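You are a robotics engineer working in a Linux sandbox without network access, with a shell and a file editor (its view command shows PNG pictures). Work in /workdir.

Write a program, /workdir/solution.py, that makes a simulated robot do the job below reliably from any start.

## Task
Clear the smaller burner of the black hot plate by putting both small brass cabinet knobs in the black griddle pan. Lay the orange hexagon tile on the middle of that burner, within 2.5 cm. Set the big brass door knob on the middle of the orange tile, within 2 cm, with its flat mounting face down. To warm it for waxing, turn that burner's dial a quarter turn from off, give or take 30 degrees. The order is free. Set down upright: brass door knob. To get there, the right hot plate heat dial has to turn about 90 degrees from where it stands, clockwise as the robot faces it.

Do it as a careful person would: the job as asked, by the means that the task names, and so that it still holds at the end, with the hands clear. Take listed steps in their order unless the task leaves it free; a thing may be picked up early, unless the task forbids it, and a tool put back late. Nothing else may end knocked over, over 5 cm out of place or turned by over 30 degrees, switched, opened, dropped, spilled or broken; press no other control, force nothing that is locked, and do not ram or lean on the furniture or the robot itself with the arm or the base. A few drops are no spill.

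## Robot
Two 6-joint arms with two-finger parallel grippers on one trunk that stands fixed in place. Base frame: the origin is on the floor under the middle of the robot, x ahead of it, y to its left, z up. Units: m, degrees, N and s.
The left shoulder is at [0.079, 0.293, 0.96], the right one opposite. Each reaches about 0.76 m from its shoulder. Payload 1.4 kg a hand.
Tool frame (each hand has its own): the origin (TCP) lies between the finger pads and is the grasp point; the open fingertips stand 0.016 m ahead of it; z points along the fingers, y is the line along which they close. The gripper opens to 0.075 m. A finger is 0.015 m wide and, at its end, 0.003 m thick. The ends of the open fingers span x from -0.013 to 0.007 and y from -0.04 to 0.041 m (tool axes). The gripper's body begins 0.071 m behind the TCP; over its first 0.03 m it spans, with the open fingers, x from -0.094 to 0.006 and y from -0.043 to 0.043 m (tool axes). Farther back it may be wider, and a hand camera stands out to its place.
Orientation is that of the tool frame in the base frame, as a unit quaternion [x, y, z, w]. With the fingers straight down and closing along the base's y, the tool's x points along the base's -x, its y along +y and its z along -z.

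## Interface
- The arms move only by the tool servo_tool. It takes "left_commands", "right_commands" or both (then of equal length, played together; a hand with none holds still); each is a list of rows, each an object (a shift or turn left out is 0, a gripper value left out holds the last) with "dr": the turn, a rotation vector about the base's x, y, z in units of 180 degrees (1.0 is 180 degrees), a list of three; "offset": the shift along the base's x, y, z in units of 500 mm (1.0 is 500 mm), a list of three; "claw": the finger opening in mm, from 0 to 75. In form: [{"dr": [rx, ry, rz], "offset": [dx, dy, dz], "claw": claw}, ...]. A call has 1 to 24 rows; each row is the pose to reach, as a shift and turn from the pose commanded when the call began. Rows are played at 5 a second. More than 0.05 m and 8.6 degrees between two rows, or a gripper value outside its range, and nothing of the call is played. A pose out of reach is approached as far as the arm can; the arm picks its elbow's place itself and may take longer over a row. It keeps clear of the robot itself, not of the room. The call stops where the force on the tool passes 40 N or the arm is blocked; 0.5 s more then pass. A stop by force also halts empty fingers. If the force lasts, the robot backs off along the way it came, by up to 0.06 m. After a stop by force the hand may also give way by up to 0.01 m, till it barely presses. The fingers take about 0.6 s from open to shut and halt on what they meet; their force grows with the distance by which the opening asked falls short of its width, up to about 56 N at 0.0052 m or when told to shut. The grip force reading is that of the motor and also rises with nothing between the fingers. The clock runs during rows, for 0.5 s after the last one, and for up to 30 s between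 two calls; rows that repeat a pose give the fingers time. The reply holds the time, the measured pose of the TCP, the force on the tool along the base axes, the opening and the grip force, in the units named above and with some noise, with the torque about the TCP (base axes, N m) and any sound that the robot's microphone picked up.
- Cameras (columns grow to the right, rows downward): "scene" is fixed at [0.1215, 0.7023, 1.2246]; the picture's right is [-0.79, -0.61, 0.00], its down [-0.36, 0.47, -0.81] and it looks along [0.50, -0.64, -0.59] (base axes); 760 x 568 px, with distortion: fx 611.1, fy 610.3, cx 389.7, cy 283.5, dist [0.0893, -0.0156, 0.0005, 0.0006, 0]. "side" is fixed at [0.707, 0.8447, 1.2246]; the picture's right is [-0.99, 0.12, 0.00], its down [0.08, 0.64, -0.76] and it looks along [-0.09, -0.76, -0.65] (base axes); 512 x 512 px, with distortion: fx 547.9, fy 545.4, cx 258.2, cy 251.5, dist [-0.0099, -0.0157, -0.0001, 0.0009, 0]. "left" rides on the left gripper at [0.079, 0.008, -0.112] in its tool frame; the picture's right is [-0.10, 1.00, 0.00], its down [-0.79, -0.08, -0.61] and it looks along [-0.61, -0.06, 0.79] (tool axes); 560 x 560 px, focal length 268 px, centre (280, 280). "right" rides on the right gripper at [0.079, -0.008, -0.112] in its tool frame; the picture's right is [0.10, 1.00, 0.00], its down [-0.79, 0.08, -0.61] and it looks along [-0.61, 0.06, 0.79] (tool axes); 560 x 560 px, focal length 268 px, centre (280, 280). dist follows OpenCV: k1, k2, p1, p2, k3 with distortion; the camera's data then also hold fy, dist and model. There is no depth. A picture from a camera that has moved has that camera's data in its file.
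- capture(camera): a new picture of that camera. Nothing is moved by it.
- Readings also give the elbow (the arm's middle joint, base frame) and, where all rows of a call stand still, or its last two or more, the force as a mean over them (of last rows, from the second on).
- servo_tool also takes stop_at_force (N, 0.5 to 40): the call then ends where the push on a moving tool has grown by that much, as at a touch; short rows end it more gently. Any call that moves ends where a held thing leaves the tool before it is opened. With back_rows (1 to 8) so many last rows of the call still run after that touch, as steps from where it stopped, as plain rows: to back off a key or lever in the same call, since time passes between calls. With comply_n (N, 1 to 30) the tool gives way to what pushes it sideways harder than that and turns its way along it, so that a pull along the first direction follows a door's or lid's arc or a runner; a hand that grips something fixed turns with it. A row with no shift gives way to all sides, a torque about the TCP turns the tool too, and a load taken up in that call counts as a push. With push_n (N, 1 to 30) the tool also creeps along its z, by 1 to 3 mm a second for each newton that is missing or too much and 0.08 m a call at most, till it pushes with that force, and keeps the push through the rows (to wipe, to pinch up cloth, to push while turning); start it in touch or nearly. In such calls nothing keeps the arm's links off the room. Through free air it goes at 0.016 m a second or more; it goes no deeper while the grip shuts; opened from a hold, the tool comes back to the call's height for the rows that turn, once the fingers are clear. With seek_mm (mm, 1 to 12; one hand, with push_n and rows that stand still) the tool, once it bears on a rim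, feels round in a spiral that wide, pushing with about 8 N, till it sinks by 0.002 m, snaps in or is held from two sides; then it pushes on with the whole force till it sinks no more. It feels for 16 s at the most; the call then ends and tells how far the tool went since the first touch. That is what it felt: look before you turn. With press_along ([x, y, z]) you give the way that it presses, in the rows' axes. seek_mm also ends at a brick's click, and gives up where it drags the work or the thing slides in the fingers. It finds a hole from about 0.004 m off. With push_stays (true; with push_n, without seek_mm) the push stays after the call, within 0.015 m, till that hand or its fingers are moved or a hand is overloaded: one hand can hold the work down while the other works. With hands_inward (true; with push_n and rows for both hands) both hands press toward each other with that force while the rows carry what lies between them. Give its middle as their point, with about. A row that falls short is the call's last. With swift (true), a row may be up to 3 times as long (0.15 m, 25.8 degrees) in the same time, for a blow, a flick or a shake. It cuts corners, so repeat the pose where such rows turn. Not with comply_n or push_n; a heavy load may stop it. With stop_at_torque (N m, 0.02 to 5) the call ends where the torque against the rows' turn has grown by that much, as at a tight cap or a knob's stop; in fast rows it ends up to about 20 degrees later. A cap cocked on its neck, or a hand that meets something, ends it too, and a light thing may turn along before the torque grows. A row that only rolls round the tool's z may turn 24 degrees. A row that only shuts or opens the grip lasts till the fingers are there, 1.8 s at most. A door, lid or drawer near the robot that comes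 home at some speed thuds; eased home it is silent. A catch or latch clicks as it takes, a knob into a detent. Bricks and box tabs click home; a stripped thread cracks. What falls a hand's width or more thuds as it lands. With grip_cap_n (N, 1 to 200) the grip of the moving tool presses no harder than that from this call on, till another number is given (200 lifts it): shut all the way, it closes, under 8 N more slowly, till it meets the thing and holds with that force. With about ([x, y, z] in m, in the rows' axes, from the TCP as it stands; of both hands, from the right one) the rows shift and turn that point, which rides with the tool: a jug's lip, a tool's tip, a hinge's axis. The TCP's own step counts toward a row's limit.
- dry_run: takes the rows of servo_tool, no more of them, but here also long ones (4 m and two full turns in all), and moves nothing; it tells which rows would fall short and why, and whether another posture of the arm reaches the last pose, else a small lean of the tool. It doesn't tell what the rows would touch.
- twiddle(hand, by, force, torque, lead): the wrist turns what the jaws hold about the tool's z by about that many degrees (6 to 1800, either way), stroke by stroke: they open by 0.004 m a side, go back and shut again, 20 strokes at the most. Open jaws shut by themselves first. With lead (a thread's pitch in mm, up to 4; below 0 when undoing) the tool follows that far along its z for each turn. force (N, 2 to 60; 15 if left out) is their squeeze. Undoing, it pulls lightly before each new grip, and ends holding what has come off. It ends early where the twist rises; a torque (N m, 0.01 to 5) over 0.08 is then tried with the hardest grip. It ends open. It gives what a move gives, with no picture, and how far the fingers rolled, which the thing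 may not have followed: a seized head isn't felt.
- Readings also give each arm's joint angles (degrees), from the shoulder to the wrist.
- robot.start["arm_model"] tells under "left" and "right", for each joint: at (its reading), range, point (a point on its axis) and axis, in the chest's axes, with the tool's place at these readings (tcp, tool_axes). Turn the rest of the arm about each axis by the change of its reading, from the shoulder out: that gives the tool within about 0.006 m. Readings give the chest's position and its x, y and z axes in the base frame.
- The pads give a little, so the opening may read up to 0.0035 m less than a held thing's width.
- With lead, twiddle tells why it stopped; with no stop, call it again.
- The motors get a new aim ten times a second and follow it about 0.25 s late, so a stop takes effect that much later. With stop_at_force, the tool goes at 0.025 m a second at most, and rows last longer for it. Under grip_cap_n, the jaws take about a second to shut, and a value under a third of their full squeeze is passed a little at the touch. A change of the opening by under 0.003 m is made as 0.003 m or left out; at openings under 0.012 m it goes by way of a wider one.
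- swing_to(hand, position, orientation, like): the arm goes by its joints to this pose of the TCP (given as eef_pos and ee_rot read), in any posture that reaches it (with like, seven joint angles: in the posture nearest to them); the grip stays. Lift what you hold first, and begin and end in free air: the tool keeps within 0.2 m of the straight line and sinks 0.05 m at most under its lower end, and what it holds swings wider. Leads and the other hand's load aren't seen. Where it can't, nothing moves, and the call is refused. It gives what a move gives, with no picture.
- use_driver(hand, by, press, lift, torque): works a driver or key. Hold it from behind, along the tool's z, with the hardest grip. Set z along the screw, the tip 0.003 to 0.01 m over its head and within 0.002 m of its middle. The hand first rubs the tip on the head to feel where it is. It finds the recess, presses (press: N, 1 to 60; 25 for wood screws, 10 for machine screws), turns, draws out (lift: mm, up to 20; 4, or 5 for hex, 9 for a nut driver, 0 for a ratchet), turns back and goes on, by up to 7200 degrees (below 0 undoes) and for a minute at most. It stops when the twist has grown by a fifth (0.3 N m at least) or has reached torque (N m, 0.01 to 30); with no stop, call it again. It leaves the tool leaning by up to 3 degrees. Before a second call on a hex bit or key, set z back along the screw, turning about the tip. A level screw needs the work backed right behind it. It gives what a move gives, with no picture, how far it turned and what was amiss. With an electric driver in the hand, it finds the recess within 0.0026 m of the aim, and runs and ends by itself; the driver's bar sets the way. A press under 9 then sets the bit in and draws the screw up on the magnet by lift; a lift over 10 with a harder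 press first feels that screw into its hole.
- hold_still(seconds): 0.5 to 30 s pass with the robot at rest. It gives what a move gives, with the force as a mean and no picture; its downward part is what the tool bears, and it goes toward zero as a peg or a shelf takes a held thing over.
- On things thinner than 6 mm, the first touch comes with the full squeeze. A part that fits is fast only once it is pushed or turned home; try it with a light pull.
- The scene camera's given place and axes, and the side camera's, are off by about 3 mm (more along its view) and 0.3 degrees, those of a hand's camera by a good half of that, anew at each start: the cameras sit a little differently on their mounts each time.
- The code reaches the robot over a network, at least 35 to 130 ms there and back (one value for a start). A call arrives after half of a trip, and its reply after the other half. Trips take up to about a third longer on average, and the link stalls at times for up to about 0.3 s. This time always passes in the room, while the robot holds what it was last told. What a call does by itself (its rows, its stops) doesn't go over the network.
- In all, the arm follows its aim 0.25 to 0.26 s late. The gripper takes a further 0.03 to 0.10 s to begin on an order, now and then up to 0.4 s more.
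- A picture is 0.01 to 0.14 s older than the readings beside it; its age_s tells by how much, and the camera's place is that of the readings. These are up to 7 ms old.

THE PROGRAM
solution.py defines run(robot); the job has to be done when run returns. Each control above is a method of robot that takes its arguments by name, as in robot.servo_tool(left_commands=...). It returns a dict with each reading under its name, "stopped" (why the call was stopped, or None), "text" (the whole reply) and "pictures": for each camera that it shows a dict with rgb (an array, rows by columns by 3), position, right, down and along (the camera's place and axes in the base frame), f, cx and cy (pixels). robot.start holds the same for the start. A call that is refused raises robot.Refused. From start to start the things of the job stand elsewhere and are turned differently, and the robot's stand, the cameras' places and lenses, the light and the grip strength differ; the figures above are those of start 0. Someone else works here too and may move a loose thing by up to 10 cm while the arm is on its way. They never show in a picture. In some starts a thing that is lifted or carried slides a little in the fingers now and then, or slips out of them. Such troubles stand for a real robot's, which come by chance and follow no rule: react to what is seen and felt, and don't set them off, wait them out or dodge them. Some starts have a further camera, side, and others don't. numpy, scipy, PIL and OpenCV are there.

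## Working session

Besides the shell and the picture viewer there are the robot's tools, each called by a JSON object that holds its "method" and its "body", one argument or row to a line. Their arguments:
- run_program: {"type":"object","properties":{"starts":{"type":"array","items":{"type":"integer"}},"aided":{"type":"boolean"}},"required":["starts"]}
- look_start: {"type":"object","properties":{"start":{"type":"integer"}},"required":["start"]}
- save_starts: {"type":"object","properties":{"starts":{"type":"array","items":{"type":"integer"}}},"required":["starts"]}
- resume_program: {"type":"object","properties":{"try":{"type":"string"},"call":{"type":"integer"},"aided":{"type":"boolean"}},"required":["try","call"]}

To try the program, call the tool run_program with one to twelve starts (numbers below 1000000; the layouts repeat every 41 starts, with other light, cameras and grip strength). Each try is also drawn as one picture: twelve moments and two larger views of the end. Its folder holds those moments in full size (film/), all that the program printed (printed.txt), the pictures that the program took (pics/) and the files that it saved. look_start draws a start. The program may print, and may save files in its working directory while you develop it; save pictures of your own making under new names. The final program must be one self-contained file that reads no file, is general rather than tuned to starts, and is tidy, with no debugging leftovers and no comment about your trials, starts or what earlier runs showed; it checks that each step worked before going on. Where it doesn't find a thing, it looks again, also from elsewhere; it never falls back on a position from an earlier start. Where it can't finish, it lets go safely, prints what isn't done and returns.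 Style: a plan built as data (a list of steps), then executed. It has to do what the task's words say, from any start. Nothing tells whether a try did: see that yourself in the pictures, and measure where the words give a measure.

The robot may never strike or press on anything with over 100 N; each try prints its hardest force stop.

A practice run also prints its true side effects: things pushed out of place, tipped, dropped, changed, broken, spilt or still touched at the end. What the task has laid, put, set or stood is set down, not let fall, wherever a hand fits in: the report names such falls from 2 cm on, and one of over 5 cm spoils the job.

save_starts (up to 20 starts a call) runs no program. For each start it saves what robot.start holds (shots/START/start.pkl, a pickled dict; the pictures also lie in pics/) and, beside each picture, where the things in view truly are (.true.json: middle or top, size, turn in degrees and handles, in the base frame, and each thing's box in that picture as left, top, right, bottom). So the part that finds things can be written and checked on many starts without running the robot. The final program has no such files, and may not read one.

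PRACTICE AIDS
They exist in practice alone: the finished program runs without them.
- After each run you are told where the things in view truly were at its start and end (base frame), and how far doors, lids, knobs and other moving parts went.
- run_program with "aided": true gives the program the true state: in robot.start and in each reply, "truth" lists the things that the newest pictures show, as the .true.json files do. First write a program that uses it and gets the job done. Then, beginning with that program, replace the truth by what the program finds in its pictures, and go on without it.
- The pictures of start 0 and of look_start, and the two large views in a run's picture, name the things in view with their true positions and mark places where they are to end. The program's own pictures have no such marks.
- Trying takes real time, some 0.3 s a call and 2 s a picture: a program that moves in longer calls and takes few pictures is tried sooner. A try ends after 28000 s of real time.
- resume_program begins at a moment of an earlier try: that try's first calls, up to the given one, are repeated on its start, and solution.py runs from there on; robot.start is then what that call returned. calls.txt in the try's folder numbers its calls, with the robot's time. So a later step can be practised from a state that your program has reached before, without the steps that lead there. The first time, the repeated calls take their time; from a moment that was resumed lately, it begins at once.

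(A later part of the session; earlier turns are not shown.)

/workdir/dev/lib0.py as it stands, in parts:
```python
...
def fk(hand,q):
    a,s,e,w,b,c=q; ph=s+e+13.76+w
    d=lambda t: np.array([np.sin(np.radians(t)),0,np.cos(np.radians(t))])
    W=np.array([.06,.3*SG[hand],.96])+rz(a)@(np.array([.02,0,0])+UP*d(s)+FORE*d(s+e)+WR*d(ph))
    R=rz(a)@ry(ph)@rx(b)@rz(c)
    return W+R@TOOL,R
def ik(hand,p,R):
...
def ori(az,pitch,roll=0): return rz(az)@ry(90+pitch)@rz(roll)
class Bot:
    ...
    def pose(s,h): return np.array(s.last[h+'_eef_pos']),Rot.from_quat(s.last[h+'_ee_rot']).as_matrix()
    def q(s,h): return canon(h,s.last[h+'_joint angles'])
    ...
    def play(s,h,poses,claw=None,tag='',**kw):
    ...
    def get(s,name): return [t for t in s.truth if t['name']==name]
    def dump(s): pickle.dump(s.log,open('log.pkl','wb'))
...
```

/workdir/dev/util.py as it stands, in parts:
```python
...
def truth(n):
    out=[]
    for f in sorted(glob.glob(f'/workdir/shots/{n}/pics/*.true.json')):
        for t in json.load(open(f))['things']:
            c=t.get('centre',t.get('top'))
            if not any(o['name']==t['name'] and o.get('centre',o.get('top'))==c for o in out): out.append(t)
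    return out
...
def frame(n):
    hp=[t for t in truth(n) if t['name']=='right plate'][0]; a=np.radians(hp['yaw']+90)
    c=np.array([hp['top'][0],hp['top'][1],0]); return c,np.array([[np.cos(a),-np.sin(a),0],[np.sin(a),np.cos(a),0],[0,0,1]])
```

```bash
cd /workdir; cat dev/ef.py; cat dev/util.py; cat dev/e3.py
```

```text
from util import *
from scipy.spatial.transform import Rotation as Rot
from scipy.optimize import least_squares
np.set_printoptions(precision=4,suppress=True,linewidth=170)
DIM=dict(xtf=-.125,xtb=.125,xbf=-.136,xbb=.125,zt=.505,zb=.452,y0t=-.125,y0b=-.125,y1t=.375,y1b=.375,cf=-.24,cb=.28,ce=-.42,panz=.535,panr=.125,rb=.0725,rr=.08,zr=.506)
def corners(D):
    V=np.zeros((2,2,2,3))
    for i in (0,1):
        for j in (0,1):
            for k in (0,1):
                V[i,j,k]=[D['x'+'bt'[k]+'fb'[i]],D['y%d%s'%(j,'bt'[k])],D['z'+'bt'[k]]]
    return V
def curves(D):
    V=corners(D); out={}
    def seg(name,a,b,n,faces=None):
        t=((np.arange(n)+.5)/n*.94+.03)[:,None]; a=np.array(a); b=np.array(b)
        out[name]=(a+(b-a)*t,np.tile((b-a)/np.linalg.norm(b-a),(n,1)),faces)
    def circ(name,c,r,n):
        t=np.arange(n)*2*np.pi/n; out[name]=(np.array(c)+r*np.c_[np.cos(t),np.sin(t),0*t],np.c_[-np.sin(t),np.cos(t),0*t],None)
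    for i in (0,1):
        for j in (0,1):
            seg('z%d%d'%(i,j),V[i,j,0],V[i,j,1],8,(i,2+j))
            seg('y%d%d'%(i,j),V[i,0,j],V[i,1,j],50,(i,4+j))
            seg('x%d%d'%(i,j),V[0,i,j],V[1,i,j],25,(2+i,4+j))
    seg('cf',(D['cf'],D['ce'],.44),(D['cf'],.5,.44),70); seg('cb',(D['cb'],D['ce'],.44),(D['cb'],.5,.44),50); seg('ce',(D['cf'],D['ce'],.44),(D['cb'],D['ce'],.44),40)
    circ('pan',(-.02,.24,D['panz']),D['panr'],60)
    t=np.radians(30+60*np.arange(7)); H=np.c_[-.14+.045*np.cos(t),-.235+.045*np.sin(t),t*0+.497]
    for i in range(6): seg('t%d'%i,H[i],H[i+1],6)
    return out
def planes(D):
    V=corners(D); P=[]; c=V.reshape(-1,3).mean(0)
    for F in (V[0],V[1],V[:,0],V[:,1],V[:,:,0],V[:,:,1]):
        n=np.cross(F[1,1]-F[0,0],F[1,0]-F[0,1]); n/=np.linalg.norm(n); m=F.reshape(-1,3).mean(0)
        if n@(m-c)<0: n=-n
        P.append([*n,n@m])
    return np.array(P)
def hidden(X,C,PL,D,pan=True):
    d=C-X; a=PL[:,3]-.002-X@PL[:,:3].T; b=d@PL[:,:3].T
    with np.errstate(all='ignore'):
        t=a/b; lo=np.where(b<0,t,0).max(1); hi=np.where(b>0,t,1).min(1)
    h=np.maximum(lo,0)<np.minimum(hi,1)
    if pan:
      for z,r in ((D['panz'],.13),(.515,.11)):
        t=(z-X[:,2])/d[:,2]; Y=X+t[:,None]*d; h|=(t>0)&(np.hypot(Y[:,0]+.02,Y[:,1]-.24)<r)
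    return h
class Cam:
    def __init__(s,p,c,R):
        s.p=p; s.C=R.T@(np.array(p['position'])-c); M=np.array([p['right'],p['down'],p['along']])@R
        u,_,v=np.linalg.svd(M); s.M=u@v; s.hand='dist' not in p
        rgb=cv2.GaussianBlur(p['rgb'].astype(np.float32),(0,0),.7); s.im=np.sqrt(rgb+4)
        s.mask=np.ones(rgb.shape[:2],np.uint8)
    def pose(s,x): return s.C+x[:3],s.M@Rot.from_rotvec(x[3:6]).as_matrix().T
    def proj(s,X,x=np.zeros(6)):
        C,M=s.pose(x); q=dict(s.p); q.update(position=C,right=M[0],down=M[1],along=M[2]); uv=project(q,X)-.5
        d=(X-C)@M.T; bad=(d[:,2]<.02)|(np.hypot(d[:,0],d[:,1])>1.6*d[:,2]); uv[bad]=-1e3
        return uv
def hand_mask(p,width):
    # finger hulls in tool axes
    m=np.ones(p['rgb'].shape[:2],np.uint8); R=p['Rt']; T=p['Pt']
    for sg in (1,-1):
        w=width/2
        pts=np.array([[.008,w-.001,.018],[-.014,w-.001,.018],[.008,w+.005,.018],[.008,w-.001,-.066],[.008,w+.03,-.066],[.008,w+.03,-.05],[-.085,w-.001,-.055],[-.085,w+.02,-.055]])*[1,sg,1]
        cv2.fillConvexPoly(m,cv2.convexHull(project(p,pts@R.T+T).astype(np.int32)),0)
    pts=np.array([[x,y,z] for x in (.008,-.09) for y in (-.058,.058) for z in (-.057,-.085)])
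    cv2.fillConvexPoly(m,cv2.convexHull(project(p,pts@R.T+T).astype(np.int32)),0)
    m[460:,160:400]=0
    return cv2.erode(m,np.ones((5,5)))
def visible(cam,x,D,use=None):
    C,M=cam.pose(x); PL=planes(D); vis=PL[:,:3]@C>PL[:,3]; sel=[]; i0=0
    for name,(X,T,f) in curves(D).items():
        ok=np.ones(len(X),bool)
        if f is not None and vis[f[0]]==vis[f[1]]: ok[:]=False
        if name!='pan': ok&=~hidden(X,C,PL,D)
        else: ok&=(X-[-.02,.24,X[0,2]])@(C-[-.02,.24,0])<0
        if use is not None and not use(name): ok[:]=False
        sel.append(ok)
    return np.concatenate(sel)
def allpts(D):
    c=curves(D); return np.vstack([v[0] for v in c.values()]),np.vstack([v[1] for v in c.values()]),np.concatenate([[k]*len(v[0]) for k,v in c.items()])
def normals(cam,x,X,T):
    uv=cam.proj(X,x); t=cam.proj(X+.001*T,x)-uv; t/=np.linalg.norm(t,axis=1,keepdims=True)+1e-9
    h,w=cam.mask.shape; ok=(uv[:,0]>4)&(uv[:,0]<w-5)&(uv[:,1]>4)&(uv[:,1]<h-5)
    ok[ok]=cam.mask[uv[ok,1].astype(int),uv[ok,0].astype(int)]>0
    return uv,t,np.c_[-t[:,1],t[:,0]],ok
def search(cam,uv,t,n,r):
    s=np.arange(-r-1,r+1.01,.5); P=0
    for k in (-2,0,2):
        g=(uv[:,None]+s[None,:,None]*n[:,None]+k*t[:,None]).astype(np.float32)
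        P=P+cv2.remap(cam.im,g[...,0],g[...,1],cv2.INTER_LINEAR,borderMode=cv2.BORDER_REPLICATE)/3
    G=np.linalg.norm(P[:,2:]-P[:,:-2],axis=2)/1.732; s=s[1:-1]
    pk=(G[:,1:-1]>=G[:,2:])&(G[:,1:-1]>=G[:,:-2]); S=G[:,1:-1]*pk*np.exp(-.5*(s[1:-1]/r)**2); j=S.argmax(1)+1; i=np.arange(len(uv))
    a,b,c=G[i,j-1],G[i,j],G[i,j+1]; off=s[j]+.25*(a-c)/np.minimum(a-2*b+c,-1e-6)
    return uv+off[:,None]*n,np.where(S.max(1)>0,b,0)
def coarse(cam,D,span,x0=np.zeros(6)):
    X,T,N=allpts(D); v=visible(cam,x0,D); uv,t,n,ok=normals(cam,x0,X[v],T[v]); X=X[v][ok]; n=n[ok]
    g=cv2.GaussianBlur(cam.im.mean(2),(0,0),1.2); gx=cv2.Sobel(g,-1,1,0)/8; gy=cv2.Sobel(g,-1,0,1)/8; mag=np.hypot(gx,gy)+1e-6
    K=12; maps=[]
    for k in range(K):
        c=np.abs(gx*np.cos(k*np.pi/K)+gy*np.sin(k*np.pi/K))/mag
        maps.append(cv2.GaussianBlur((np.minimum(mag,.5)*c**10*cam.mask).astype(np.float32),(0,0),2))
    maps=np.array(maps); kk=np.round(np.arctan2(n[:,1],n[:,0])/np.pi*K).astype(int)%K
    C,M=cam.pose(x0); piv=C+.137*M[2]; best=(-1,None); a=np.radians(np.arange(-span,span+.1,1.0)); h,w=cam.mask.shape
    for rx in a:
      for ry in a:
        W=np.array([[rx,ry,rz] for rz in a]); Rm=Rot.from_rotvec(W@M).as_matrix()
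        Cs=piv+Rm@(C-piv); d=np.einsum('kij,knj->kni',M@Rm.transpose(0,2,1),X[None]-Cs[:,None])
        u=np.clip(cam.p['f']*d[...,0]/d[...,2]+cam.p['cx'],0,w-1).astype(int); vv=np.clip(cam.p['f']*d[...,1]/d[...,2]+cam.p['cy'],0,h-1).astype(int)
        sc=maps[kk[None],vv,u].sum(1); j=sc.argmax()
        if sc[j]>best[0]: best=(sc[j],np.r_[Cs[j]-cam.C,(Rot.from_matrix(Rm[j])*Rot.from_rotvec(x0[3:])).as_rotvec()])
    return best[1]
def refine(cam,D,x,sig,radii=(8,5,3,2),use=None):
    X,T,N=allpts(D)
    for r in radii:
        v=np.flatnonzero(visible(cam,x,D,use)); uv,t,n,ok=normals(cam,x,X[v],T[v]); v=v[ok]; n=n[ok]
        m,st=search(cam,uv[ok],t[ok],n,r); w=np.clip((st-.12)/.4,0,1)
        for it in range(4):
            res=((cam.proj(X[v],x)-m)*n).sum(1); J=np.array([((cam.proj(X[v],x+1e-5*e)-m)*n).sum(1)-res for e in np.eye(6)]).T/1e-5
            ww=w/(1+(res/(r/4))**2)**2 if it else w/(1+(res/(r/2))**2)
            H=J.T@(ww[:,None]*J)+np.diag(1/sig**2); x=x-np.linalg.solve(H,J.T@(ww*res)+x/sig**2)
    return x,dict(idx=v,m=m,n=n,w=ww,res=res,st=st,cov=np.linalg.inv(H))
def draw(cam,D,x,info=None,k=1.6):
    X,T,N=allpts(D); im=cv2.resize((255*(cam.p['rgb']/255.)**.6*(.6+.4*cam.mask[...,None])).astype(np.uint8),None,fx=k,fy=k,interpolation=cv2.INTER_CUBIC)
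    for u,w in zip(cam.proj(X[info['idx']],x),info['w']): cv2.circle(im,tuple(((u+.5)*k).astype(int)),1,(0,255,0) if w>.25 else (255,0,0),-1)
    return im[::-1,::-1] if cam.hand else im
def mkcam(r,name,c,R):
    p=dict(r['pictures'][name]); cam=Cam(p,c,R)
    if cam.hand:
        p['Rt']=Rot.from_quat(r[name+'_ee_rot']).as_matrix(); p['Pt']=np.array(r[name+'_eef_pos']); cam.mask=hand_mask(p,r[name+'_gripper_width'])
    return cam
SF=np.r_[[.004]*3,np.radians([.3]*3)]; SH=np.r_[[.015]*3,np.radians([4]*3)]
if __name__=='__main__':
    o=[]
    for n,name in ((0,'right'),(0,'left'),(1,'left'),(5,'right'),(9,'left'),(28,'right')):
        cam=mkcam(start(n),name,*frame(n)); x=coarse(cam,DIM,7); x1,info=refine(cam,DIM,x,SH); print(n,x[:3]*1e3,np.degrees(x[3:]),x1[:3]*1e3,np.degrees(x1[3:]),info['w'].mean())
        o.append(draw(cam,DIM,x1,info,1.15))
    save('c1.png',np.vstack([np.hstack(o[:3]),np.hstack(o[3:])]))
import pickle, json, glob, os
import numpy as np, cv2
def start(n): return pickle.load(open(f'/workdir/shots/{n}/start.pkl','rb'))
def truth(n):
    out=[]
    for f in sorted(glob.glob(f'/workdir/shots/{n}/pics/*.true.json')):
        for t in json.load(open(f))['things']:
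            c=t.get('centre',t.get('top'))
            if not any(o['name']==t['name'] and o.get('centre',o.get('top'))==c for o in out): out.append(t)
    return out
def save(name,rgb): cv2.imwrite(name,np.ascontiguousarray(rgb[...,::-1]))
def project(p,X):
    X=np.asarray(X,float); d=X-np.asarray(p['position']); 
    z=d@np.asarray(p['along']); x=d@np.asarray(p['right'])/z; y=d@np.asarray(p['down'])/z
    if 'dist' in p:
        k1,k2,p1,p2,k3=p['dist']; r2=x*x+y*y; g=1+k1*r2+k2*r2*r2+k3*r2**3
        x,y=x*g+2*p1*x*y+p2*(r2+2*x*x),y*g+p1*(r2+2*y*y)+2*p2*x*y
    return np.stack([p['f']*x+p['cx'],p.get('fy',p['f'])*y+p['cy']],-1)
def frame(n):
    hp=[t for t in truth(n) if t['name']=='right plate'][0]; a=np.radians(hp['yaw']+90)
    c=np.array([hp['top'][0],hp['top'][1],0]); return c,np.array([[np.cos(a),-np.sin(a),0],[np.sin(a),np.cos(a),0],[0,0,1]])
def run(robot):
    OFF['right']=np.array([0.1,-0.25,0.55,-0.23,0.07,-1.21]); OFF['left']=np.array([.64,1.1,-1.99,2.72,-.05,4.56])
    B=Bot(robot); c,Rh=hp_frame(B); h='right'
    B.goto('left',[20,5,115,45,0,0])
    def tile():
        B.shot('scene'); t=B.get('hexagon floor tile'); b=B.get('finish nail box')
        print('   TILE',t and (t[0]['centre'],t[0]['yaw'],t[0]['tilt']),b and (b[0]['centre'],b[0]['yaw'])); return t[0]
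    for pitch,corner,dx,dz in ((80,(.007,0,.012),-.018,0),(75,(-.008,0,.014),.018,0),(55,(-.006,0,.016),.018,0)):
        t=tile(); C=np.array(t['centre']); C[2]=.4935; az=(t['yaw']+30)%60-30; R=ori(az,pitch); f=rz(az)[:,0]
        p=C-f*dx+[0,0,dz]-R@np.array(corner); back=-.006*f*np.sign(dx)
        print('==',pitch,ik(h,p,R))
        B.goto(h,ik(h,p+[0,0,.04]+back,R)[0],claw=75)
        B.reach(h,p+back+[0,0,.015],R,n=2); B.reach(h,p+back,R,n=2); B.reach(h,p,R); B.shot(h)
        for w in (72,68,64):
            B.grip(h,w); B.show(h,'gripped'); tile()
            if B.last[h+'_grip_force']>20: break
        B.shot(h)
        if B.last[h+'_grip_force']>20:
            B.reach(h,p+[0,0,.02],R,n=1); B.show(h,'lifted'); B.shot(h); tile()
            B.note(robot.hold_still(seconds=10),'hold'); B.show(h,'held'); t=tile()
            B.reach(h,p,R,n=2)
        B.grip(h,75); B.reach(h,p+back+[0,0,.04],R,n=1); tile()
    B.dump()
```

View /workdir/start0/pics/000_scene.png

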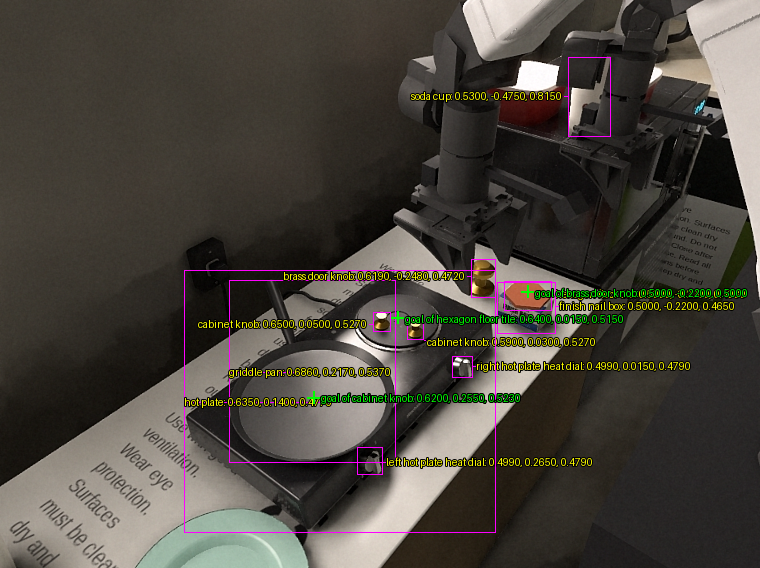

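View /workdir/dev/c1.png

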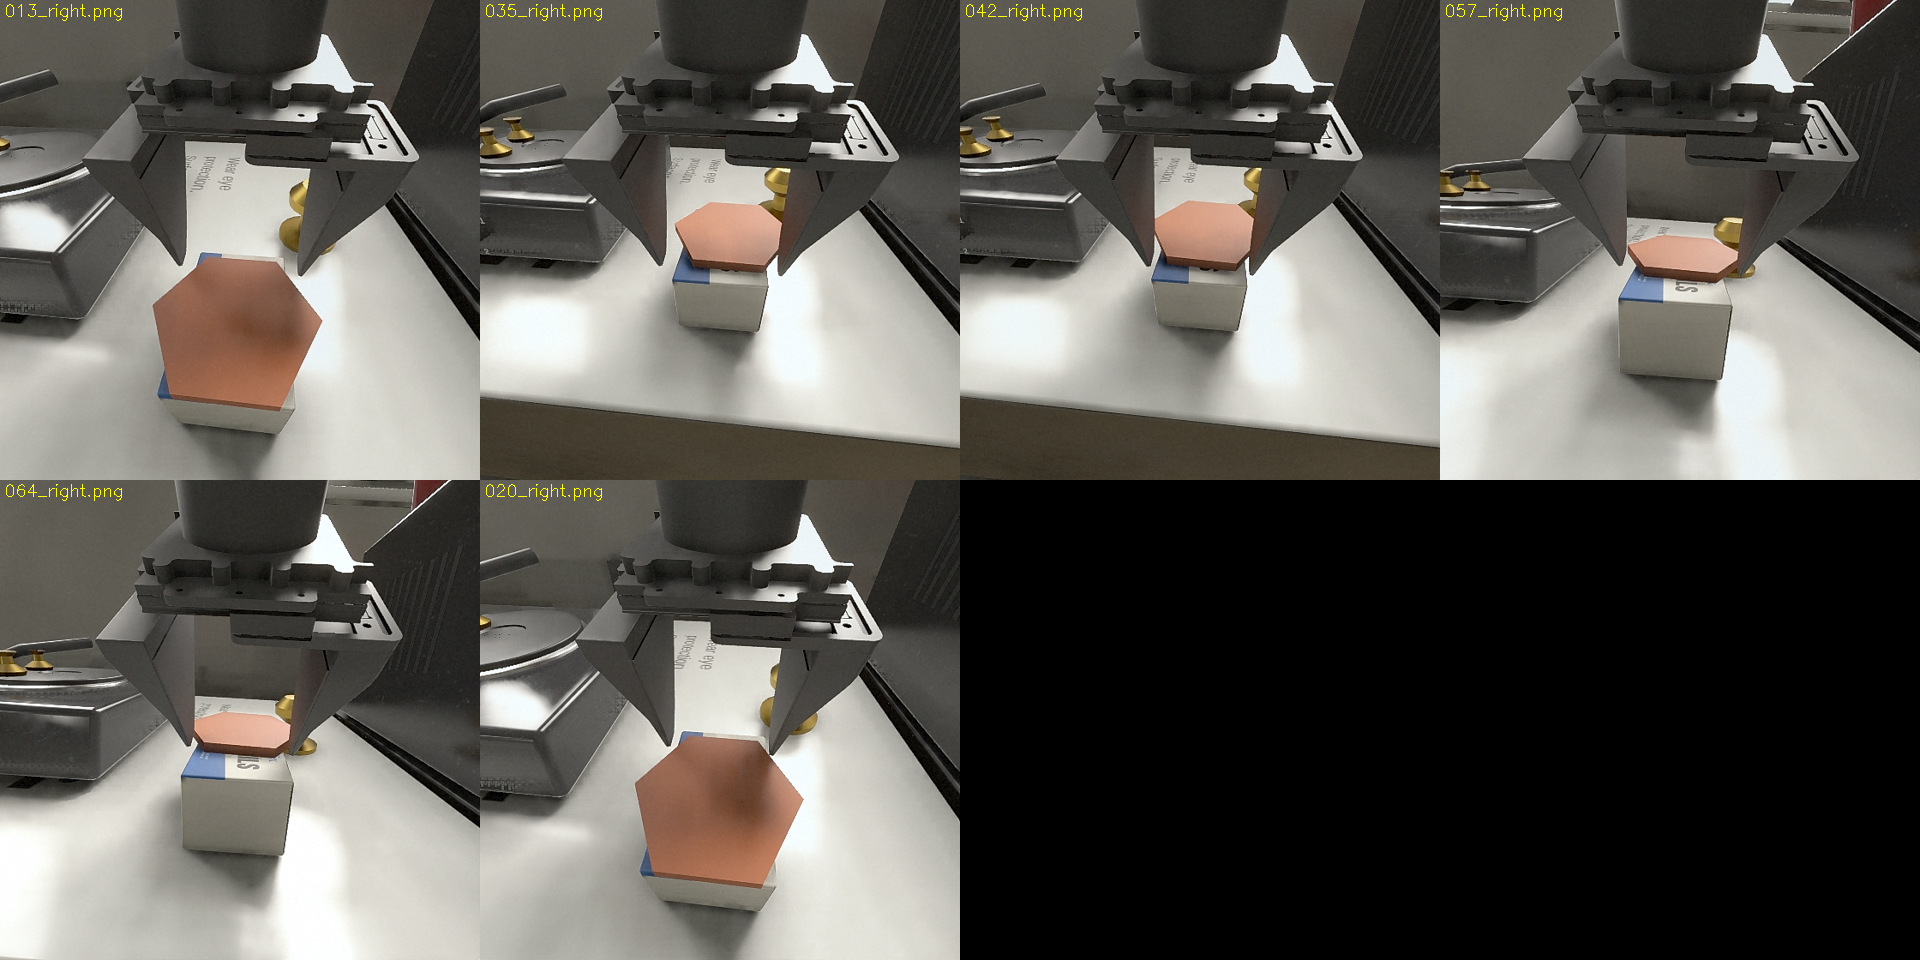

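```bash
cd /workdir/dev; cat > t1.py <<'E'
from util import *
np.set_printoptions(precision=3,suppress=True,linewidth=200)
for n in range(41):
    c,R=frame(n); T=truth(n); g=lambda k:[np.array(t.get('centre',t.get('top'))) for t in T if t['name']==k]
    d=lambda p,s: np.linalg.norm(np.array([np.hypot(p[0]-.06,p[1]-.3*s)-.02,p[2]-.96]))
    f=lambda p: '%4d/%4d'%(1000*(.7606-d(p,1)),1000*(.7606-d(p,-1)))
    w=lambda x,y,z: c+R@[x,y,z]
    dk=g('brass door knob'); dk=dk[0] if dk else None
    print(n,'%.3f %.3f'%(c[0],c[1]),'tile',f(w(-.14,-.235,.495)),'door',f(dk+[0,0,.015]) if dk is not None else None,(R.T@(dk-c))[:2] if dk is not None else None,'burner',f(w(0,0,.56)),'k2',f(w(.01,.035,.53)),'pan',f(w(-.02,.24,.53)),'dial',f(w(-.145,0,.48)))
E
python3 t1.py; python3 - <<'E'
import json
for t in json.load(open('/workdir/shots/0/pics/000_scene.true.json'))['things']: print({k:v for k,v in t.items() if k!='box'})
E
```

```text
0 0.640 0.015 tile  -47/ 129 door -136/  41 [-0.021 -0.263] burner   17/   5 k2    5/ -32 pan   68/-119 dial   67/  55
1 0.513 0.251 tile   11/  22 door  -10/ -79 [-0.01  -0.211] burner  169/ -39 k2  162/ -67 pan  253/ -91 dial  159/  31
2 0.590 -0.035 tile  -55/ 165 door -142/  73 [-0.011 -0.259] burner   33/  62 k2   24/  24 pan  102/ -58 dial   74/ 104
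3 0.640 0.115 tile   10/ 109 door  -84/  48 [-0.041 -0.293] burner   48/ -39 k2   31/ -79 pan   68/-184 dial  100/   6
4 0.590 -0.035 tile  -55/ 165 door  -75/  89 [-0.041 -0.179] burner   33/  62 k2   24/  24 pan  102/ -58 dial   74/ 104
5 0.640 0.015 tile  -47/ 129 door  -85/  40 [-0.032 -0.184] burner   17/   5 k2    5/ -32 pan   68/-119 dial   67/  55
6 0.640 -0.085 tile -113/ 133 door -163/  35 [-0.011 -0.197] burner  -25/  40 k2  -32/   5 pan   55/ -62 dial   22/  92
7 0.640 0.015 tile  -47/ 129 door -113/  51 [-0.037 -0.24 ] burner   17/   5 k2    5/ -32 pan   68/-119 dial   67/  55
8 0.590 -0.135 tile -126/ 162 door -182/  77 [-0.021 -0.228] burner  -15/  92 k2  -20/  57 pan   81/  -3 dial   22/ 136
9 0.540 0.115 tile   62/ 169 door  -24/ 117 [-0.042 -0.291] burner  124/  27 k2  106/ -14 pan  143/-130 dial  158/  57
10 0.590 0.015 tile  -22/ 161 door -136/  72 [-0.011 -0.301] burner   54/  42 k2   42/   3 pan  107/ -89 dial   96/  83
11 0.640 0.015 tile  -47/ 129 door -133/  55 [-0.039 -0.275] burner   17/   5 k2    5/ -32 pan   68/-119 dial   67/  55
12 0.590 0.165 tile   64/ 125 door   -4/  44 [-0.025 -0.228] burner   99/ -32 k2   78/ -74 pan  100/-192 dial  143/   4
13 0.590 0.065 tile    8/ 152 door  -74/  88 [-0.04  -0.276] burner   72/  19 k2   57/ -20 pan  108/-122 dial  115/  59
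14 0.590 0.065 tile    8/ 152 door -110/  66 [-0.006 -0.303] burner   72/  19 k2   57/ -20 pan  108/-122 dial  115/  59
15 0.590 0.015 tile  -22/ 161 door  -95/  70 [-0.013 -0.235] burner   54/  42 k2   42/   3 pan  107/ -89 dial   96/  83
16 0.590 -0.035 tile  -55/ 165 door -121/  90 [-0.036 -0.248] burner   33/  62 k2   24/  24 pan  102/ -58 dial   74/ 104
17 0.640 0.015 tile  -47/ 129 door -142/  43 [-0.022 -0.274] burner   17/   5 k2    5/ -32 pan   68/-119 dial   67/  55
18 0.640 -0.035 tile  -79/ 133 door -164/  33 [-0.008 -0.246] burner   -2/  24 k2  -12/ -12 pan   64/ -90 dial   46/  75
19 0.640 0.015 tile  -47/ 129 door  -97/  43 [-0.032 -0.206] burner   17/   5 k2    5/ -32 pan   68/-119 dial   67/  55
20 0.690 0.065 tile  -45/  87 door -147/ -16 [-0.003 -0.254] burner   -4/ -52 k2  -19/ -90 pan   30/-182 dial   53/   2
21 0.640 -0.035 tile  -79/ 133 door -135/  61 [-0.046 -0.235] burner   -2/  24 k2  -12/ -12 pan   64/ -90 dial   46/  75
22 0.590 -0.035 tile  -55/ 165 door -144/  83 [-0.025 -0.275] burner   33/  62 k2   24/  24 pan  102/ -58 dial   74/ 104
23 0.640 -0.085 tile -113/ 133 door -199/  28 [-0.002 -0.246] burner  -25/  40 k2  -32/   5 pan   55/ -62 dial   22/  92
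24 0.590 0.165 tile   64/ 125 door  -22/  46 [-0.017 -0.254] burner   99/ -32 k2   78/ -74 pan  100/-192 dial  143/   4
25 0.640 0.115 tile   10/ 109 door  -84/  25 [-0.017 -0.265] burner   48/ -39 k2   31/ -79 pan   68/-184 dial  100/   6
26 0.590 0.065 tile    8/ 152 door  -96/  62 [-0.004 -0.278] burner   72/  19 k2   57/ -20 pan  108/-122 dial  115/  59
27 0.640 0.015 tile  -47/ 129 door -115/  39 [-0.023 -0.228] burner   17/   5 k2    5/ -32 pan   68/-119 dial   67/  55
28 0.463 -0.442 tile -165/ 241 door -304/ 151 [ 0.001 -0.3  ] burner -155/ 189 k2 -169/ 150 pan -121/  70 dial  -77/ 203
29 0.590 -0.035 tile  -55/ 165 door  -97/  84 [-0.03  -0.205] burner   33/  62 k2   24/  24 pan  102/ -58 dial   74/ 104
30 0.590 -0.035 tile  -55/ 165 door  -99/  78 [-0.023 -0.202] burner   33/  62 k2   24/  24 pan  102/ -58 dial   74/ 104
31 0.640 -0.085 tile -113/ 133 door -176/  54 [-0.037 -0.241] burner  -25/  40 k2  -32/   5 pan   55/ -62 dial   22/  92
32 0.640 0.015 tile  -47/ 129 door -143/  29 [-0.005 -0.258] burner   17/   5 k2    5/ -32 pan   68/-119 dial   67/  55
33 0.590 -0.035 tile  -55/ 165 door -143/  76 [-0.016 -0.266] burner   33/  62 k2   24/  24 pan  102/ -58 dial   74/ 104
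34 0.540 -0.085 tile  -69/ 195 door -155/ 105 [-0.009 -0.267] burner   43/ 115 k2   36/  78 pan  129/   0 dial   74/ 149
35 0.640 -0.035 tile  -79/ 133 door -139/  29 [-0.006 -0.202] burner   -2/  24 k2  -12/ -12 pan   64/ -90 dial   46/  75
36 0.534 -0.442 tile -178/ 220 door -264/ 142 [-0.019 -0.207] burner -188/ 139 k2 -204/ 100 pan -166/  13 dial -104/ 164
37 0.590 -0.035 tile  -55/ 165 door -106/  86 [-0.031 -0.221] burner   33/  62 k2   24/  24 pan  102/ -58 dial   74/ 104
38 0.590 0.065 tile    8/ 152 door  -42/  55 [-0.015 -0.193] burner   72/  19 k2   57/ -20 pan  108/-122 dial  115/  59
39 0.590 0.165 tile   64/ 125 door   -7/  56 [-0.034 -0.246] burner   99/ -32 k2   78/ -74 pan  100/-192 dial  143/   4
40 0.590 -0.035 tile  -55/ 165 door -143/  89 [-0.034 -0.28 ] burner   33/  62 k2   24/  24 pan  102/ -58 dial   74/ 104
{'name': 'cabinet knob', 'centre': [0.59, 0.03, 0.527], 'size': [0.03, 0.03, 0.025], 'yaw': 180.0, 'tilt': 0, 'foot_top_z': [0.515, 0.54]}
{'name': 'griddle pan', 'centre': [0.686, 0.217, 0.537], 'size': [0.402, 0.25, 0.053], 'yaw': -30.0, 'tilt': 0, 'foot_top_z': [0.51, 0.563], 'handles': [[0.809, 0.146, 0.545]]}
{'name': 'cabinet knob', 'centre': [0.65, 0.05, 0.527], 'size': [0.03, 0.03, 0.025], 'yaw': 180.0, 'tilt': 0, 'foot_top_z': [0.515, 0.54]}
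{'name': 'hexagon floor tile', 'centre': [0.5, -0.22, 0.493], 'size': [0.09, 0.078, 0.007], 'yaw': 180.0, 'tilt': 0, 'foot_top_z': [0.49, 0.497]}
{'name': 'right plate', 'top': [0.64, 0.015, 0.515], 'size': [0.112, 0.112], 'yaw': -90.0}
{'name': 'brass door knob', 'centre': [0.619, -0.248, 0.472], 'size': [0.062, 0.062, 0.064], 'yaw': 51.0, 'tilt': 0, 'foot_top_z': [0.44, 0.504]}
{'name': 'right hot plate heat dial', 'centre': [0.499, 0.015, 0.479], 'handles': [[0.5, 0.015, 0.478]], 'moves': 'turns', 'axis': [-0.98, 0.0, 0.21], 'pivot': [0.509, 0.015, 0.476], 'now': 210.0, 'shut_open': [210.0, 0.0]}
{'name': 'soda cup', 'centre': [0.53, -0.475, 0.815], 'size': [0.124, 0.121, 0.17], 'yaw': 180.0, 'tilt': 0, 'foot_top_z': [0.73, 0.9]}
{'name': 'finish nail box', 'centre': [0.5, -0.22, 0.465], 'size': [0.09, 0.06, 0.05], 'yaw': 180.0, 'tilt': 0, 'foot_top_z': [0.44, 0.49]}
{'name': 'left hot plate heat dial', 'centre': [0.499, 0.265, 0.479], 'handles': [[0.5, 0.265, 0.478]], 'moves': 'turns', 'axis': [-0.98, 0.0, 0.21], 'pivot': [0.509, 0.265, 0.476], 'now': 210.0, 'shut_open': [210.0, 0.0]}
{'name': 'hot plate', 'centre': [0.635, 0.14, 0.477], 'size': [0.5, 0.261, 0.075], 'yaw': -90.0, 'tilt': 0, 'foot_top_z': [0.44, 0.515]}
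```

```bash
cd /workdir/dev; python3 - <<'E'
import pickle,numpy as np
np.set_printoptions(precision=2,suppress=True,linewidth=220)
L=pickle.load(open('/workdir/runs/007_start10/log.pkl','rb'))
k=0
for tag,r in L:
    if tag=='lag':
        print('dcmd',r['qc']-r['qc0'],'dq',r['q']-r['q0'],'lag',r['qc']-r['q']); k+=1
        if k>28: break
print([r for t,r in L if t!='lag' and 'text' in r][3]['text'])
E
```

```text
dcmd [-0.44  6.59 -5.51 -1.18  0.    1.32] dq [-0.6  7.2 -6.5 -0.9  0.   0.5] lag [-0.18  0.61  0.53 -1.08  0.21  0.42]
dcmd [ 0.5  -2.11  1.49 -0.28  0.    0.32] dq [ 0.3 -0.3  1.1 -0.5  0.1  0.6] lag [ 0.02 -1.21  0.92 -0.86  0.11  0.14]
dcmd [-0.48  4.4  -3.74  0.74  0.    0.  ] dq [-0.3  2.1 -2.7 -0.3 -0.1  0. ] lag [-0.15  1.09 -0.13  0.18  0.21  0.14]
dcmd [ 0.5   0.8  -0.54  0.44  0.    0.  ] dq [ 0.3  1.2 -0.8  0.7  0.1  0. ] lag [ 0.05  0.69  0.13 -0.08  0.11  0.14]
dcmd [ 0.   -2.77  3.24 -2.47  0.    0.  ] dq [ 0.  -0.9  2.5 -2.3  0.   0. ] lag [ 0.05 -1.18  0.87 -0.26  0.11  0.14]
dcmd [ 0.   -0.37  0.24  1.03  0.    0.  ] dq [-0.2 -0.4  0.6  0.2 -0.1  0. ] lag [ 0.25 -1.15  0.5   0.57  0.21  0.14]
dcmd [ 0.21  0.   -0.86  0.23  0.16  0.  ] dq [ 0.2 -0.1 -0.1  0.4  0.1  0.1] lag [ 0.25 -1.05 -0.26  0.4   0.27  0.04]
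dcmd [ 0.    1.63 -0.26 -0.77  0.    0.  ] dq [ 0.1  0.1 -0.9  0.   0.2  0. ] lag [ 0.15  0.49  0.37 -0.37  0.07  0.04]
dcmd [-0.58 -8.93  6.29  2.43 -0.7  -0.98] dq [ 0.  -7.7  6.4  1.5 -0.4 -0.7] lag [-0.43 -0.74  0.27  0.26 -0.33 -0.35]
dcmd [-0.58  6.4  -4.74 -1.71  0.    1.41] dq [-0.3  5.4 -4.6 -1.9  0.1  1.4] lag [-0.43  0.38  0.12 -0.43  0.08  0.21]
dcmd [ 0.   -2.    0.86  0.79  0.    0.  ] dq [-0.1 -0.5  0.8  0.3  0.   0.1] lag [-0.33 -1.11  0.18  0.07  0.08  0.11]
dcmd [ 0.5   4.68 -3.58 -1.25  0.    0.  ] dq [ 0.   2.6 -3.6 -0.4  0.7  0. ] lag [ 0.17  0.97  0.2  -0.78 -0.62  0.11]
dcmd [ 0.16  0.58  1.02 -0.25 -1.13  0.  ] dq [ 0.2  1.1  1.1 -0.7 -1.1 -0.2] lag [ 0.12  0.46  0.12 -0.33 -0.65  0.31]
dcmd [-0.61 -1.73 -2.69  2.35  0.79  0.  ] dq [-0.3 -0.2 -2.1  2.4  0.2  0.1] lag [-0.19 -1.07 -0.47 -0.38 -0.06  0.21]
dcmd [ 0.    0.    0.   -1.25  0.15  0.  ] dq [ 0.   0.   0.  -1.3  0.1  0.1] lag [-0.19 -1.07 -0.47 -0.33 -0.01  0.11]
dcmd [ 0.    0.    0.    1.25  0.   -0.81] dq [ 0.  -0.3  0.   0.4 -0.1 -0.5] lag [-0.19 -0.77 -0.47  0.52  0.09 -0.21]
dcmd [0.   1.77 0.   0.25 0.15 0.  ] dq [ 0.1  0.1 -0.6  1.   0.2  0. ] lag [-0.29  0.9   0.13 -0.23  0.04 -0.21]
dcmd [  0.6  -10.17   9.21  -0.89   0.     0.91] dq [ 0.2 -8.6  8.7 -0.8  0.   0.4] lag [ 0.21 -0.76  0.64 -0.42  0.04  0.3 ]
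dcmd [ 0.22  6.33 -5.22 -1.5   0.32  1.38] dq [ 0.5  6.1 -4.5 -1.4  0.4  1.5] lag [ 0.04  0.77 -0.34 -0.82  0.3   0.06]
dcmd [-0.62  0.23 -0.22  0.    0.    0.  ] dq [-0.2  0.6 -0.5 -0.3  0.3  0. ] lag [-0.38  0.4  -0.06 -0.52  0.    0.06]
dcmd [-0.08  2.92 -2.67 -0.13 -0.82  0.  ] dq [-0.3  2.  -2.  -0.7 -0.4 -0.1] lag [-0.16  1.32 -0.73  0.04 -0.42  0.16]
dcmd [ 0.56  0.92 -0.67  1.17  0.    0.  ] dq [ 0.4  0.3 -0.3 -0.2  0.6 -0.1] lag [-0.    1.94 -1.1   1.41 -1.02  0.26]
dcmd [-0.86  0.58 -1.61  2.   -0.77  0.  ] dq [-0.1  0.1 -0.6  0.8  0.  -0.1] lag [-0.76  2.42 -2.11  2.61 -1.79  0.36]
dcmd [-0.42  0.48 -1.01  1.2  -0.77  0.  ] dq [-0.1 -0.1 -0.6  1.4 -0.1 -0.1] lag [-1.08  3.   -2.52  2.41 -2.47  0.46]
dcmd [-0.32  0.58 -0.41 -0.8  -0.67  0.  ] dq [-0.2  0.  -0.2  0.1 -0.2  0. ] lag [-1.21  3.57 -2.73  1.51 -2.94  0.46]
dcmd [-0.12  0.58 -0.21 -0.3  -0.47  0.  ] dq [ 0.1 -0.3  0.1 -0.6  0.7 -0.1] lag [-1.43  4.45 -3.04  1.81 -4.11  0.56]
dcmd [ 0.56 -9.42  9.13 -0.19 -0.18  0.38] dq [ 0.5 -8.6  9.3 -0.5  0.   0.5] lag [ 0.2  -0.86 -0.02 -0.29  0.61 -0.17]
clock: 6.0
left_eef_pos: [0.2689, 0.3772, 0.855]
left_ee_rot: [-0.174, 0.985, 0.005, 0.006]
left_contact_force: [2.8, 0.9, 0.1]
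left_torque: [0.03, 0.02, 0.01]
left_gripper_width: 0.0749
left_grip_force: 0.1
left_joint angles: [-20.0, 5.5, 0.0, 128.5, 45.2, 90.4, -0.1]
left_elbow: [0.1019, 0.3153, 1.2231]
right_eef_pos: [0.4824, -0.2201, 0.5194]
right_ee_rot: [0.01, 0.996, 0.003, 0.088]
right_contact_force: [-4.9, -0.5, 4.5]
right_torque: [-0.01, 0.02, 0.03]
right_gripper_width: 0.0749
right_grip_force: 0.0
right_joint angles: [10.2, 88.1, 0.0, 70.1, 11.8, 91.6, 11.2]
right_elbow: [0.3391, -0.2501, 0.9688]
right joints allow a turn about the tool's z of: [110.0, -130.0]
chest position: [0.0001, -0.0001, 0.9602]
chest axes: [[1.0, 0.0, 0.0], [0.0, 1.0, 0.0], [0.0, 0.0, 1.0]]
```

```bash
cd /workdir; cat > dev/e4.py <<'E'
def run(robot):
    B=Bot(robot); h='right'; out=[]
    B.goto('left',[20,5,115,45,0,0])
    q0,_=ik(h,np.array([.55,-.15,.58]),ori(15,48)); B.goto(h,q0); qc=q0.copy()
    def go(q,n,tag):
        a=ik(h,*B.cmd[h])[0]; r=B.play(h,[fk(h,a+(q-a)*t) for t in np.arange(1,n+1)/n])
        out.append((tag,q.copy(),B.q(h),ik(h,*B.pose(h))[0],B.pose(h)[0],r[h+'_contact_force']))
    for j,st in enumerate((.15,.4,.3,.3,.25)):
        for s in [1]*7+[-1]*10+[1]*3:
            qc[j]+=s*st; go(qc,1,'j%d'%j)
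    for k in range(3): go(qc,5,'hold')
    for k in range(8):
        p=np.array([.55,-.15,.58])+np.array([.004*k,.002*k,0]); R=ori(15,48)
        go(ik(h,p+[-.02,0,.04],R)[0],3,'up'); go(ik(h,p,R)[0],[3,12][k%2],'down%d'%(k%2)); go(ik(h,p,R)[0],1,'rest')
    pickle.dump(out,open('sys.pkl','wb'))
E
cat dev/lib0.py dev/e4.py > solution.py
```

```text
(no output)
```

{"method": "run_program", "body": {
  "starts": [10],
  "aided": true
}}

```text
start 10: the program ran to its end; ended at 119 s after 129 calls; force stops 0; side effects: none; picture: runs/008_start10/film.png
truly, at the start (base frame, m): cabinet knob middle [0.54, 0.03, 0.527], turned 180.0 degrees; griddle pan middle [0.636, 0.217, 0.537], turned -30.0 degrees; cabinet knob middle [0.6, 0.05, 0.527], turned 180.0 degrees; hexagon floor tile middle [0.45, -0.22, 0.493], turned 180.0 degrees; right plate top [0.59, 0.015, 0.515], turned -90.0 degrees; brass door knob middle [0.579, -0.286, 0.472], turned 13.0 degrees; right hot plate heat dial middle [0.449, 0.015, 0.479], turned to 210.0 degrees (shut 210.0, open 0.0); soda cup middle [0.48, -0.475, 0.815], turned 180.0 degrees; finish nail box middle [0.45, -0.22, 0.465], turned 180.0 degrees; left hot plate heat dial middle [0.449, 0.265, 0.479], turned to 210.0 degrees (shut 210.0, open 0.0); hot plate middle [0.585, 0.14, 0.477], turned -90.0 degrees
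truly, at the end (base frame, m): cabinet knob middle [0.54, 0.03, 0.527], turned 180.0 degrees; griddle pan middle [0.636, 0.217, 0.537], turned -30.0 degrees; cabinet knob middle [0.6, 0.05, 0.527], turned 180.0 degrees; hexagon floor tile middle [0.45, -0.22, 0.493], turned 180.0 degrees; right plate top [0.59, 0.015, 0.515], turned -90.0 degrees; brass door knob middle [0.579, -0.286, 0.472], turned 13.0 degrees; right hot plate heat dial middle [0.449, 0.015, 0.479], turned to 210.0 degrees (shut 210.0, open 0.0); finish nail box middle [0.45, -0.22, 0.465], turned 180.0 degrees; hot plate middle [0.585, 0.14, 0.477], turned -90.0 degrees; soda cup middle [0.48, -0.475, 0.815], turned 180.0 degrees; takeout box middle [0.65, -0.51, 0.77], turned -90.0 degrees; left hot plate heat dial middle [0.449, 0.265, 0.479], turned to 210.0 degrees (shut 210.0, open 0.0); hot plate cord middle [0.914, 0.039, 0.367]
truly, parts that move: right hot plate heat dial turns from 210 (shut) to 0 (open) degrees: 210 at the start, 210 to 210 on the way, 210 at the end; left hot plate heat dial turns from 210 (shut) to 0 (open) degrees: 210 at the start, 210 to 210 on the way, 210 at the end
```

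```bash
cd /workdir/dev; python3 - <<'E'
import pickle,numpy as np
np.set_printoptions(precision=2,suppress=True,linewidth=220)
L=pickle.load(open('/workdir/runs/008_start10/sys.pkl','rb'))
for j in range(5):
    S=[l for l in L if l[0]=='j%d'%j]
    print('j',j,'cmd',np.array([l[1][j] for l in S])-S[0][1][j]); print('   read',np.array([l[3][j] for l in S])-S[0][1][j]); print('   lag',np.array([l[1][j]-l[3][j] for l in S]))
    print('   others drift',np.ptp(np.array([l[3] for l in S]),axis=0))
for l in L:
    if l[0][0]!='j': print(l[0],l[1]-l[3],l[2]-l[3],l[5])
E
```

```text
j 0 cmd [ 0.    0.15  0.3   0.45  0.6   0.75  0.9   0.75  0.6   0.45  0.3   0.15  0.   -0.15 -0.3  -0.45 -0.6  -0.45 -0.3  -0.15]
   read [ 0.16  0.26  0.36  0.53  0.55  0.56  0.81  0.79  0.54  0.44  0.38  0.42  0.21 -0.09 -0.15 -0.42 -0.53 -0.51 -0.44 -0.21]
   lag [-0.16 -0.11 -0.06 -0.08  0.05  0.19  0.09 -0.04  0.06  0.01 -0.08 -0.27 -0.21 -0.06 -0.15 -0.03 -0.07  0.06  0.14  0.06]
   others drift [1.33 0.25 0.49 0.94 0.42 0.51]
j 1 cmd [ 0.   0.4  0.8  1.2  1.6  2.   2.4  2.   1.6  1.2  0.8  0.4  0.  -0.4 -0.8 -1.2 -1.6 -1.2 -0.8 -0.4]
   read [-0.97 -0.28 -0.12  0.38  0.89  1.37  1.8   1.89  1.84  1.83  1.83  1.44  0.96  0.72  0.23 -0.15 -0.48 -0.47 -0.47 -0.43]
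   lag [ 0.97  0.68  0.92  0.82  0.71  0.63  0.6   0.11 -0.24 -0.63 -1.03 -1.04 -0.96 -1.12 -1.03 -1.05 -1.12 -0.73 -0.33  0.03]
   others drift [0.19 2.86 0.47 1.   0.3  0.18]
j 2 cmd [ 0.   0.3  0.6  0.9  1.2  1.5  1.8  1.5  1.2  0.9  0.6  0.3  0.  -0.3 -0.6 -0.9 -1.2 -0.9 -0.6 -0.3]
   read [ 0.34  0.48  0.54  0.84  1.01  1.46  1.45  1.46  1.43  1.32  0.8   0.38  0.35  0.3  -0.29 -0.57 -0.89 -0.91 -0.77 -0.37]
   lag [-0.34 -0.18  0.06  0.06  0.19  0.04  0.35  0.04 -0.23 -0.42 -0.2  -0.08 -0.35 -0.6  -0.31 -0.33 -0.31  0.01  0.17  0.07]
   others drift [0.31 0.1  2.36 0.48 0.51 0.26]
j 3 cmd [ 0.   0.3  0.6  0.9  1.2  1.5  1.8  1.5  1.2  0.9  0.6  0.3  0.  -0.3 -0.6 -0.9 -1.2 -0.9 -0.6 -0.3]
   read [-0.26 -0.01  0.53  0.99  0.99  1.34  1.89  2.04  1.6   1.31  1.32  0.79  0.18  0.22 -0.29 -0.89 -0.8  -0.79 -0.8  -0.69]
   lag [ 0.26  0.31  0.07 -0.09  0.21  0.16 -0.09 -0.54 -0.4  -0.41 -0.72 -0.49 -0.18 -0.52 -0.31 -0.01 -0.4  -0.11  0.2   0.39]
   others drift [0.15 0.1  0.38 2.94 0.32 0.18]
j 4 cmd [ 0.    0.25  0.5   0.75  1.    1.25  1.5   1.25  1.    0.75  0.5   0.25  0.   -0.25 -0.5  -0.75 -1.   -0.75 -0.5  -0.25]
   read [-0.15 -0.15  0.13  0.56  0.55  0.89  0.92  0.92  0.96  0.96  0.36  0.45  0.46 -0.19 -0.22 -0.92 -0.96 -1.01 -1.03 -0.44]
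   lag [ 0.15  0.4   0.37  0.19  0.45  0.36  0.58  0.33  0.04 -0.21  0.14 -0.2  -0.46 -0.06 -0.28  0.17 -0.04  0.26  0.53  0.19]
   others drift [0.27 0.14 0.26 0.57 1.99 0.32]
hold [ 0.05 -0.04  0.04  0.23  0.19  0.13] [-0.03 -0.06  0.09  0.06 -0.01  0.06] [1.1, 0.8, -0.2]
hold [ 0.05 -0.06  0.05  0.23  0.19  0.13] [-0.03 -0.08  0.11  0.07 -0.01  0.06] [1.0, 0.4, -0.2]
hold [ 0.07 -0.04  0.1   0.05  0.21  0.14] [-0.02 -0.05  0.15 -0.11  0.02  0.06] [0.9, 0.8, -0.9]
up [ 0.21 -0.86 -0.24  0.47  0.2   0.24] [-0.    0.02 -0.03  0.03 -0.15 -0.05] [0.9, -0.2, -4.6]
down0 [-0.2   0.76 -0.93  0.75 -0.08 -0.12] [ 0.01 -0.06  0.12 -0.11  0.03  0.01] [-3.9, -0.8, 4.3]
rest [-0.2   0.72 -0.7   0.71 -0.09 -0.09] [ 0.02  0.    0.05 -0.05  0.02  0.03] [-2.5, -0.5, 3.3]
up [ 0.11 -0.98  0.43  0.14  0.24  0.25] [ 0.01  0.01 -0.04  0.07  0.13 -0.  ] [4.0, 0.6, -5.6]
down1 [-0.3   0.73 -0.17  0.17 -0.15 -0.17] [ 0.02 -0.01  0.01 -0.01  0.19  0.09] [-3.9, -1.2, 3.1]
rest [-0.28  0.73 -0.18  0.17 -0.15 -0.16] [ 0.04 -0.01  0.    0.    0.2   0.1 ] [-3.5, -0.5, 3.2]
up [ 0.29 -0.98  0.64 -0.31  0.18  0.44] [ 0.    0.01  0.02  0.07 -0.08  0.03] [4.3, 0.8, -4.3]
down0 [-0.27  0.61 -0.03 -0.02 -0.27 -0.23] [-0.04  0.03  0.01 -0.11  0.01 -0.14] [-6.0, -0.9, 5.9]
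rest [-0.28  0.62 -0.04  0.12 -0.29 -0.22] [-0.05  0.04 -0.09  0.03 -0.01 -0.03] [-2.2, -0.5, 3.3]
up [ 0.08 -0.91  0.33 -0.08  0.05  0.29] [ 0.01 -0.05 -0.03  0.16 -0.07  0.01] [3.6, 0.6, -4.6]
down1 [-0.26  0.65 -0.17  0.33 -0.3  -0.19] [-0.02  0.01 -0.04  0.12  0.02 -0.07] [-4.5, 0.0, 4.3]
rest [-0.26  0.64 -0.14  0.31 -0.29 -0.19] [-0.02 -0.   -0.01  0.09  0.03 -0.07] [-4.0, -0.1, 4.0]
up [ 0.29 -0.83  0.57 -0.27  0.27  0.41] [ 0.03 -0.   -0.   -0.08  0.09 -0.03] [4.6, 0.4, -4.2]
down0 [-0.22  0.99 -0.54  0.12 -0.24 -0.19] [ 0.03 -0.04  0.11 -0.04 -0.07 -0.04] [-5.5, -1.7, 6.4]
rest [-0.23  1.03 -0.54  0.07 -0.24 -0.2 ] [ 0.03  0.01  0.11 -0.09  0.02 -0.04] [-3.5, -0.5, 3.8]
up [ 0.19 -0.56  0.39 -0.52  0.12  0.35] [-0.05  0.02  0.02  0.01 -0.12 -0.05] [5.7, 1.0, -6.3]
down1 [-0.23  0.84 -0.3   0.29 -0.17 -0.21] [ 0.03  0.01 -0.1   0.18  0.03 -0.12] [-3.5, -0.9, 4.1]
rest [-0.19  0.83 -0.26  0.27 -0.14 -0.18] [ 0.08  0.   -0.06  0.16  0.06 -0.09] [-4.1, -1.0, 4.8]
up [ 0.14 -0.99  0.58 -0.29  0.08  0.31] [ 0.02  0.02 -0.06  0.08 -0.11 -0.06] [3.9, 0.9, -4.4]
down0 [-0.09  0.64 -0.36  0.28 -0.11  0.01] [-0.01 -0.02  0.03  0.01  0.04  0.04] [-5.9, -1.6, 5.4]
rest [-0.08  0.65 -0.32  0.23 -0.1   0.01] [-0.    0.    0.06 -0.04  0.04  0.04] [-4.3, -1.0, 2.5]
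up [ 0.26 -0.75  0.51 -0.66  0.2   0.39] [-0.03 -0.02  0.12 -0.06 -0.03 -0.04] [5.2, 1.2, -5.0]
down1 [-0.28  0.91 -0.54  0.46 -0.16 -0.14] [ 0.02  0.02 -0.04  0.11  0.03  0.03] [-6.8, -1.2, 5.0]
rest [-0.28  0.96 -0.54  0.41 -0.17 -0.14] [ 0.01 -0.04 -0.04  0.07  0.12  0.03] [-3.8, -1.1, 4.5]
```

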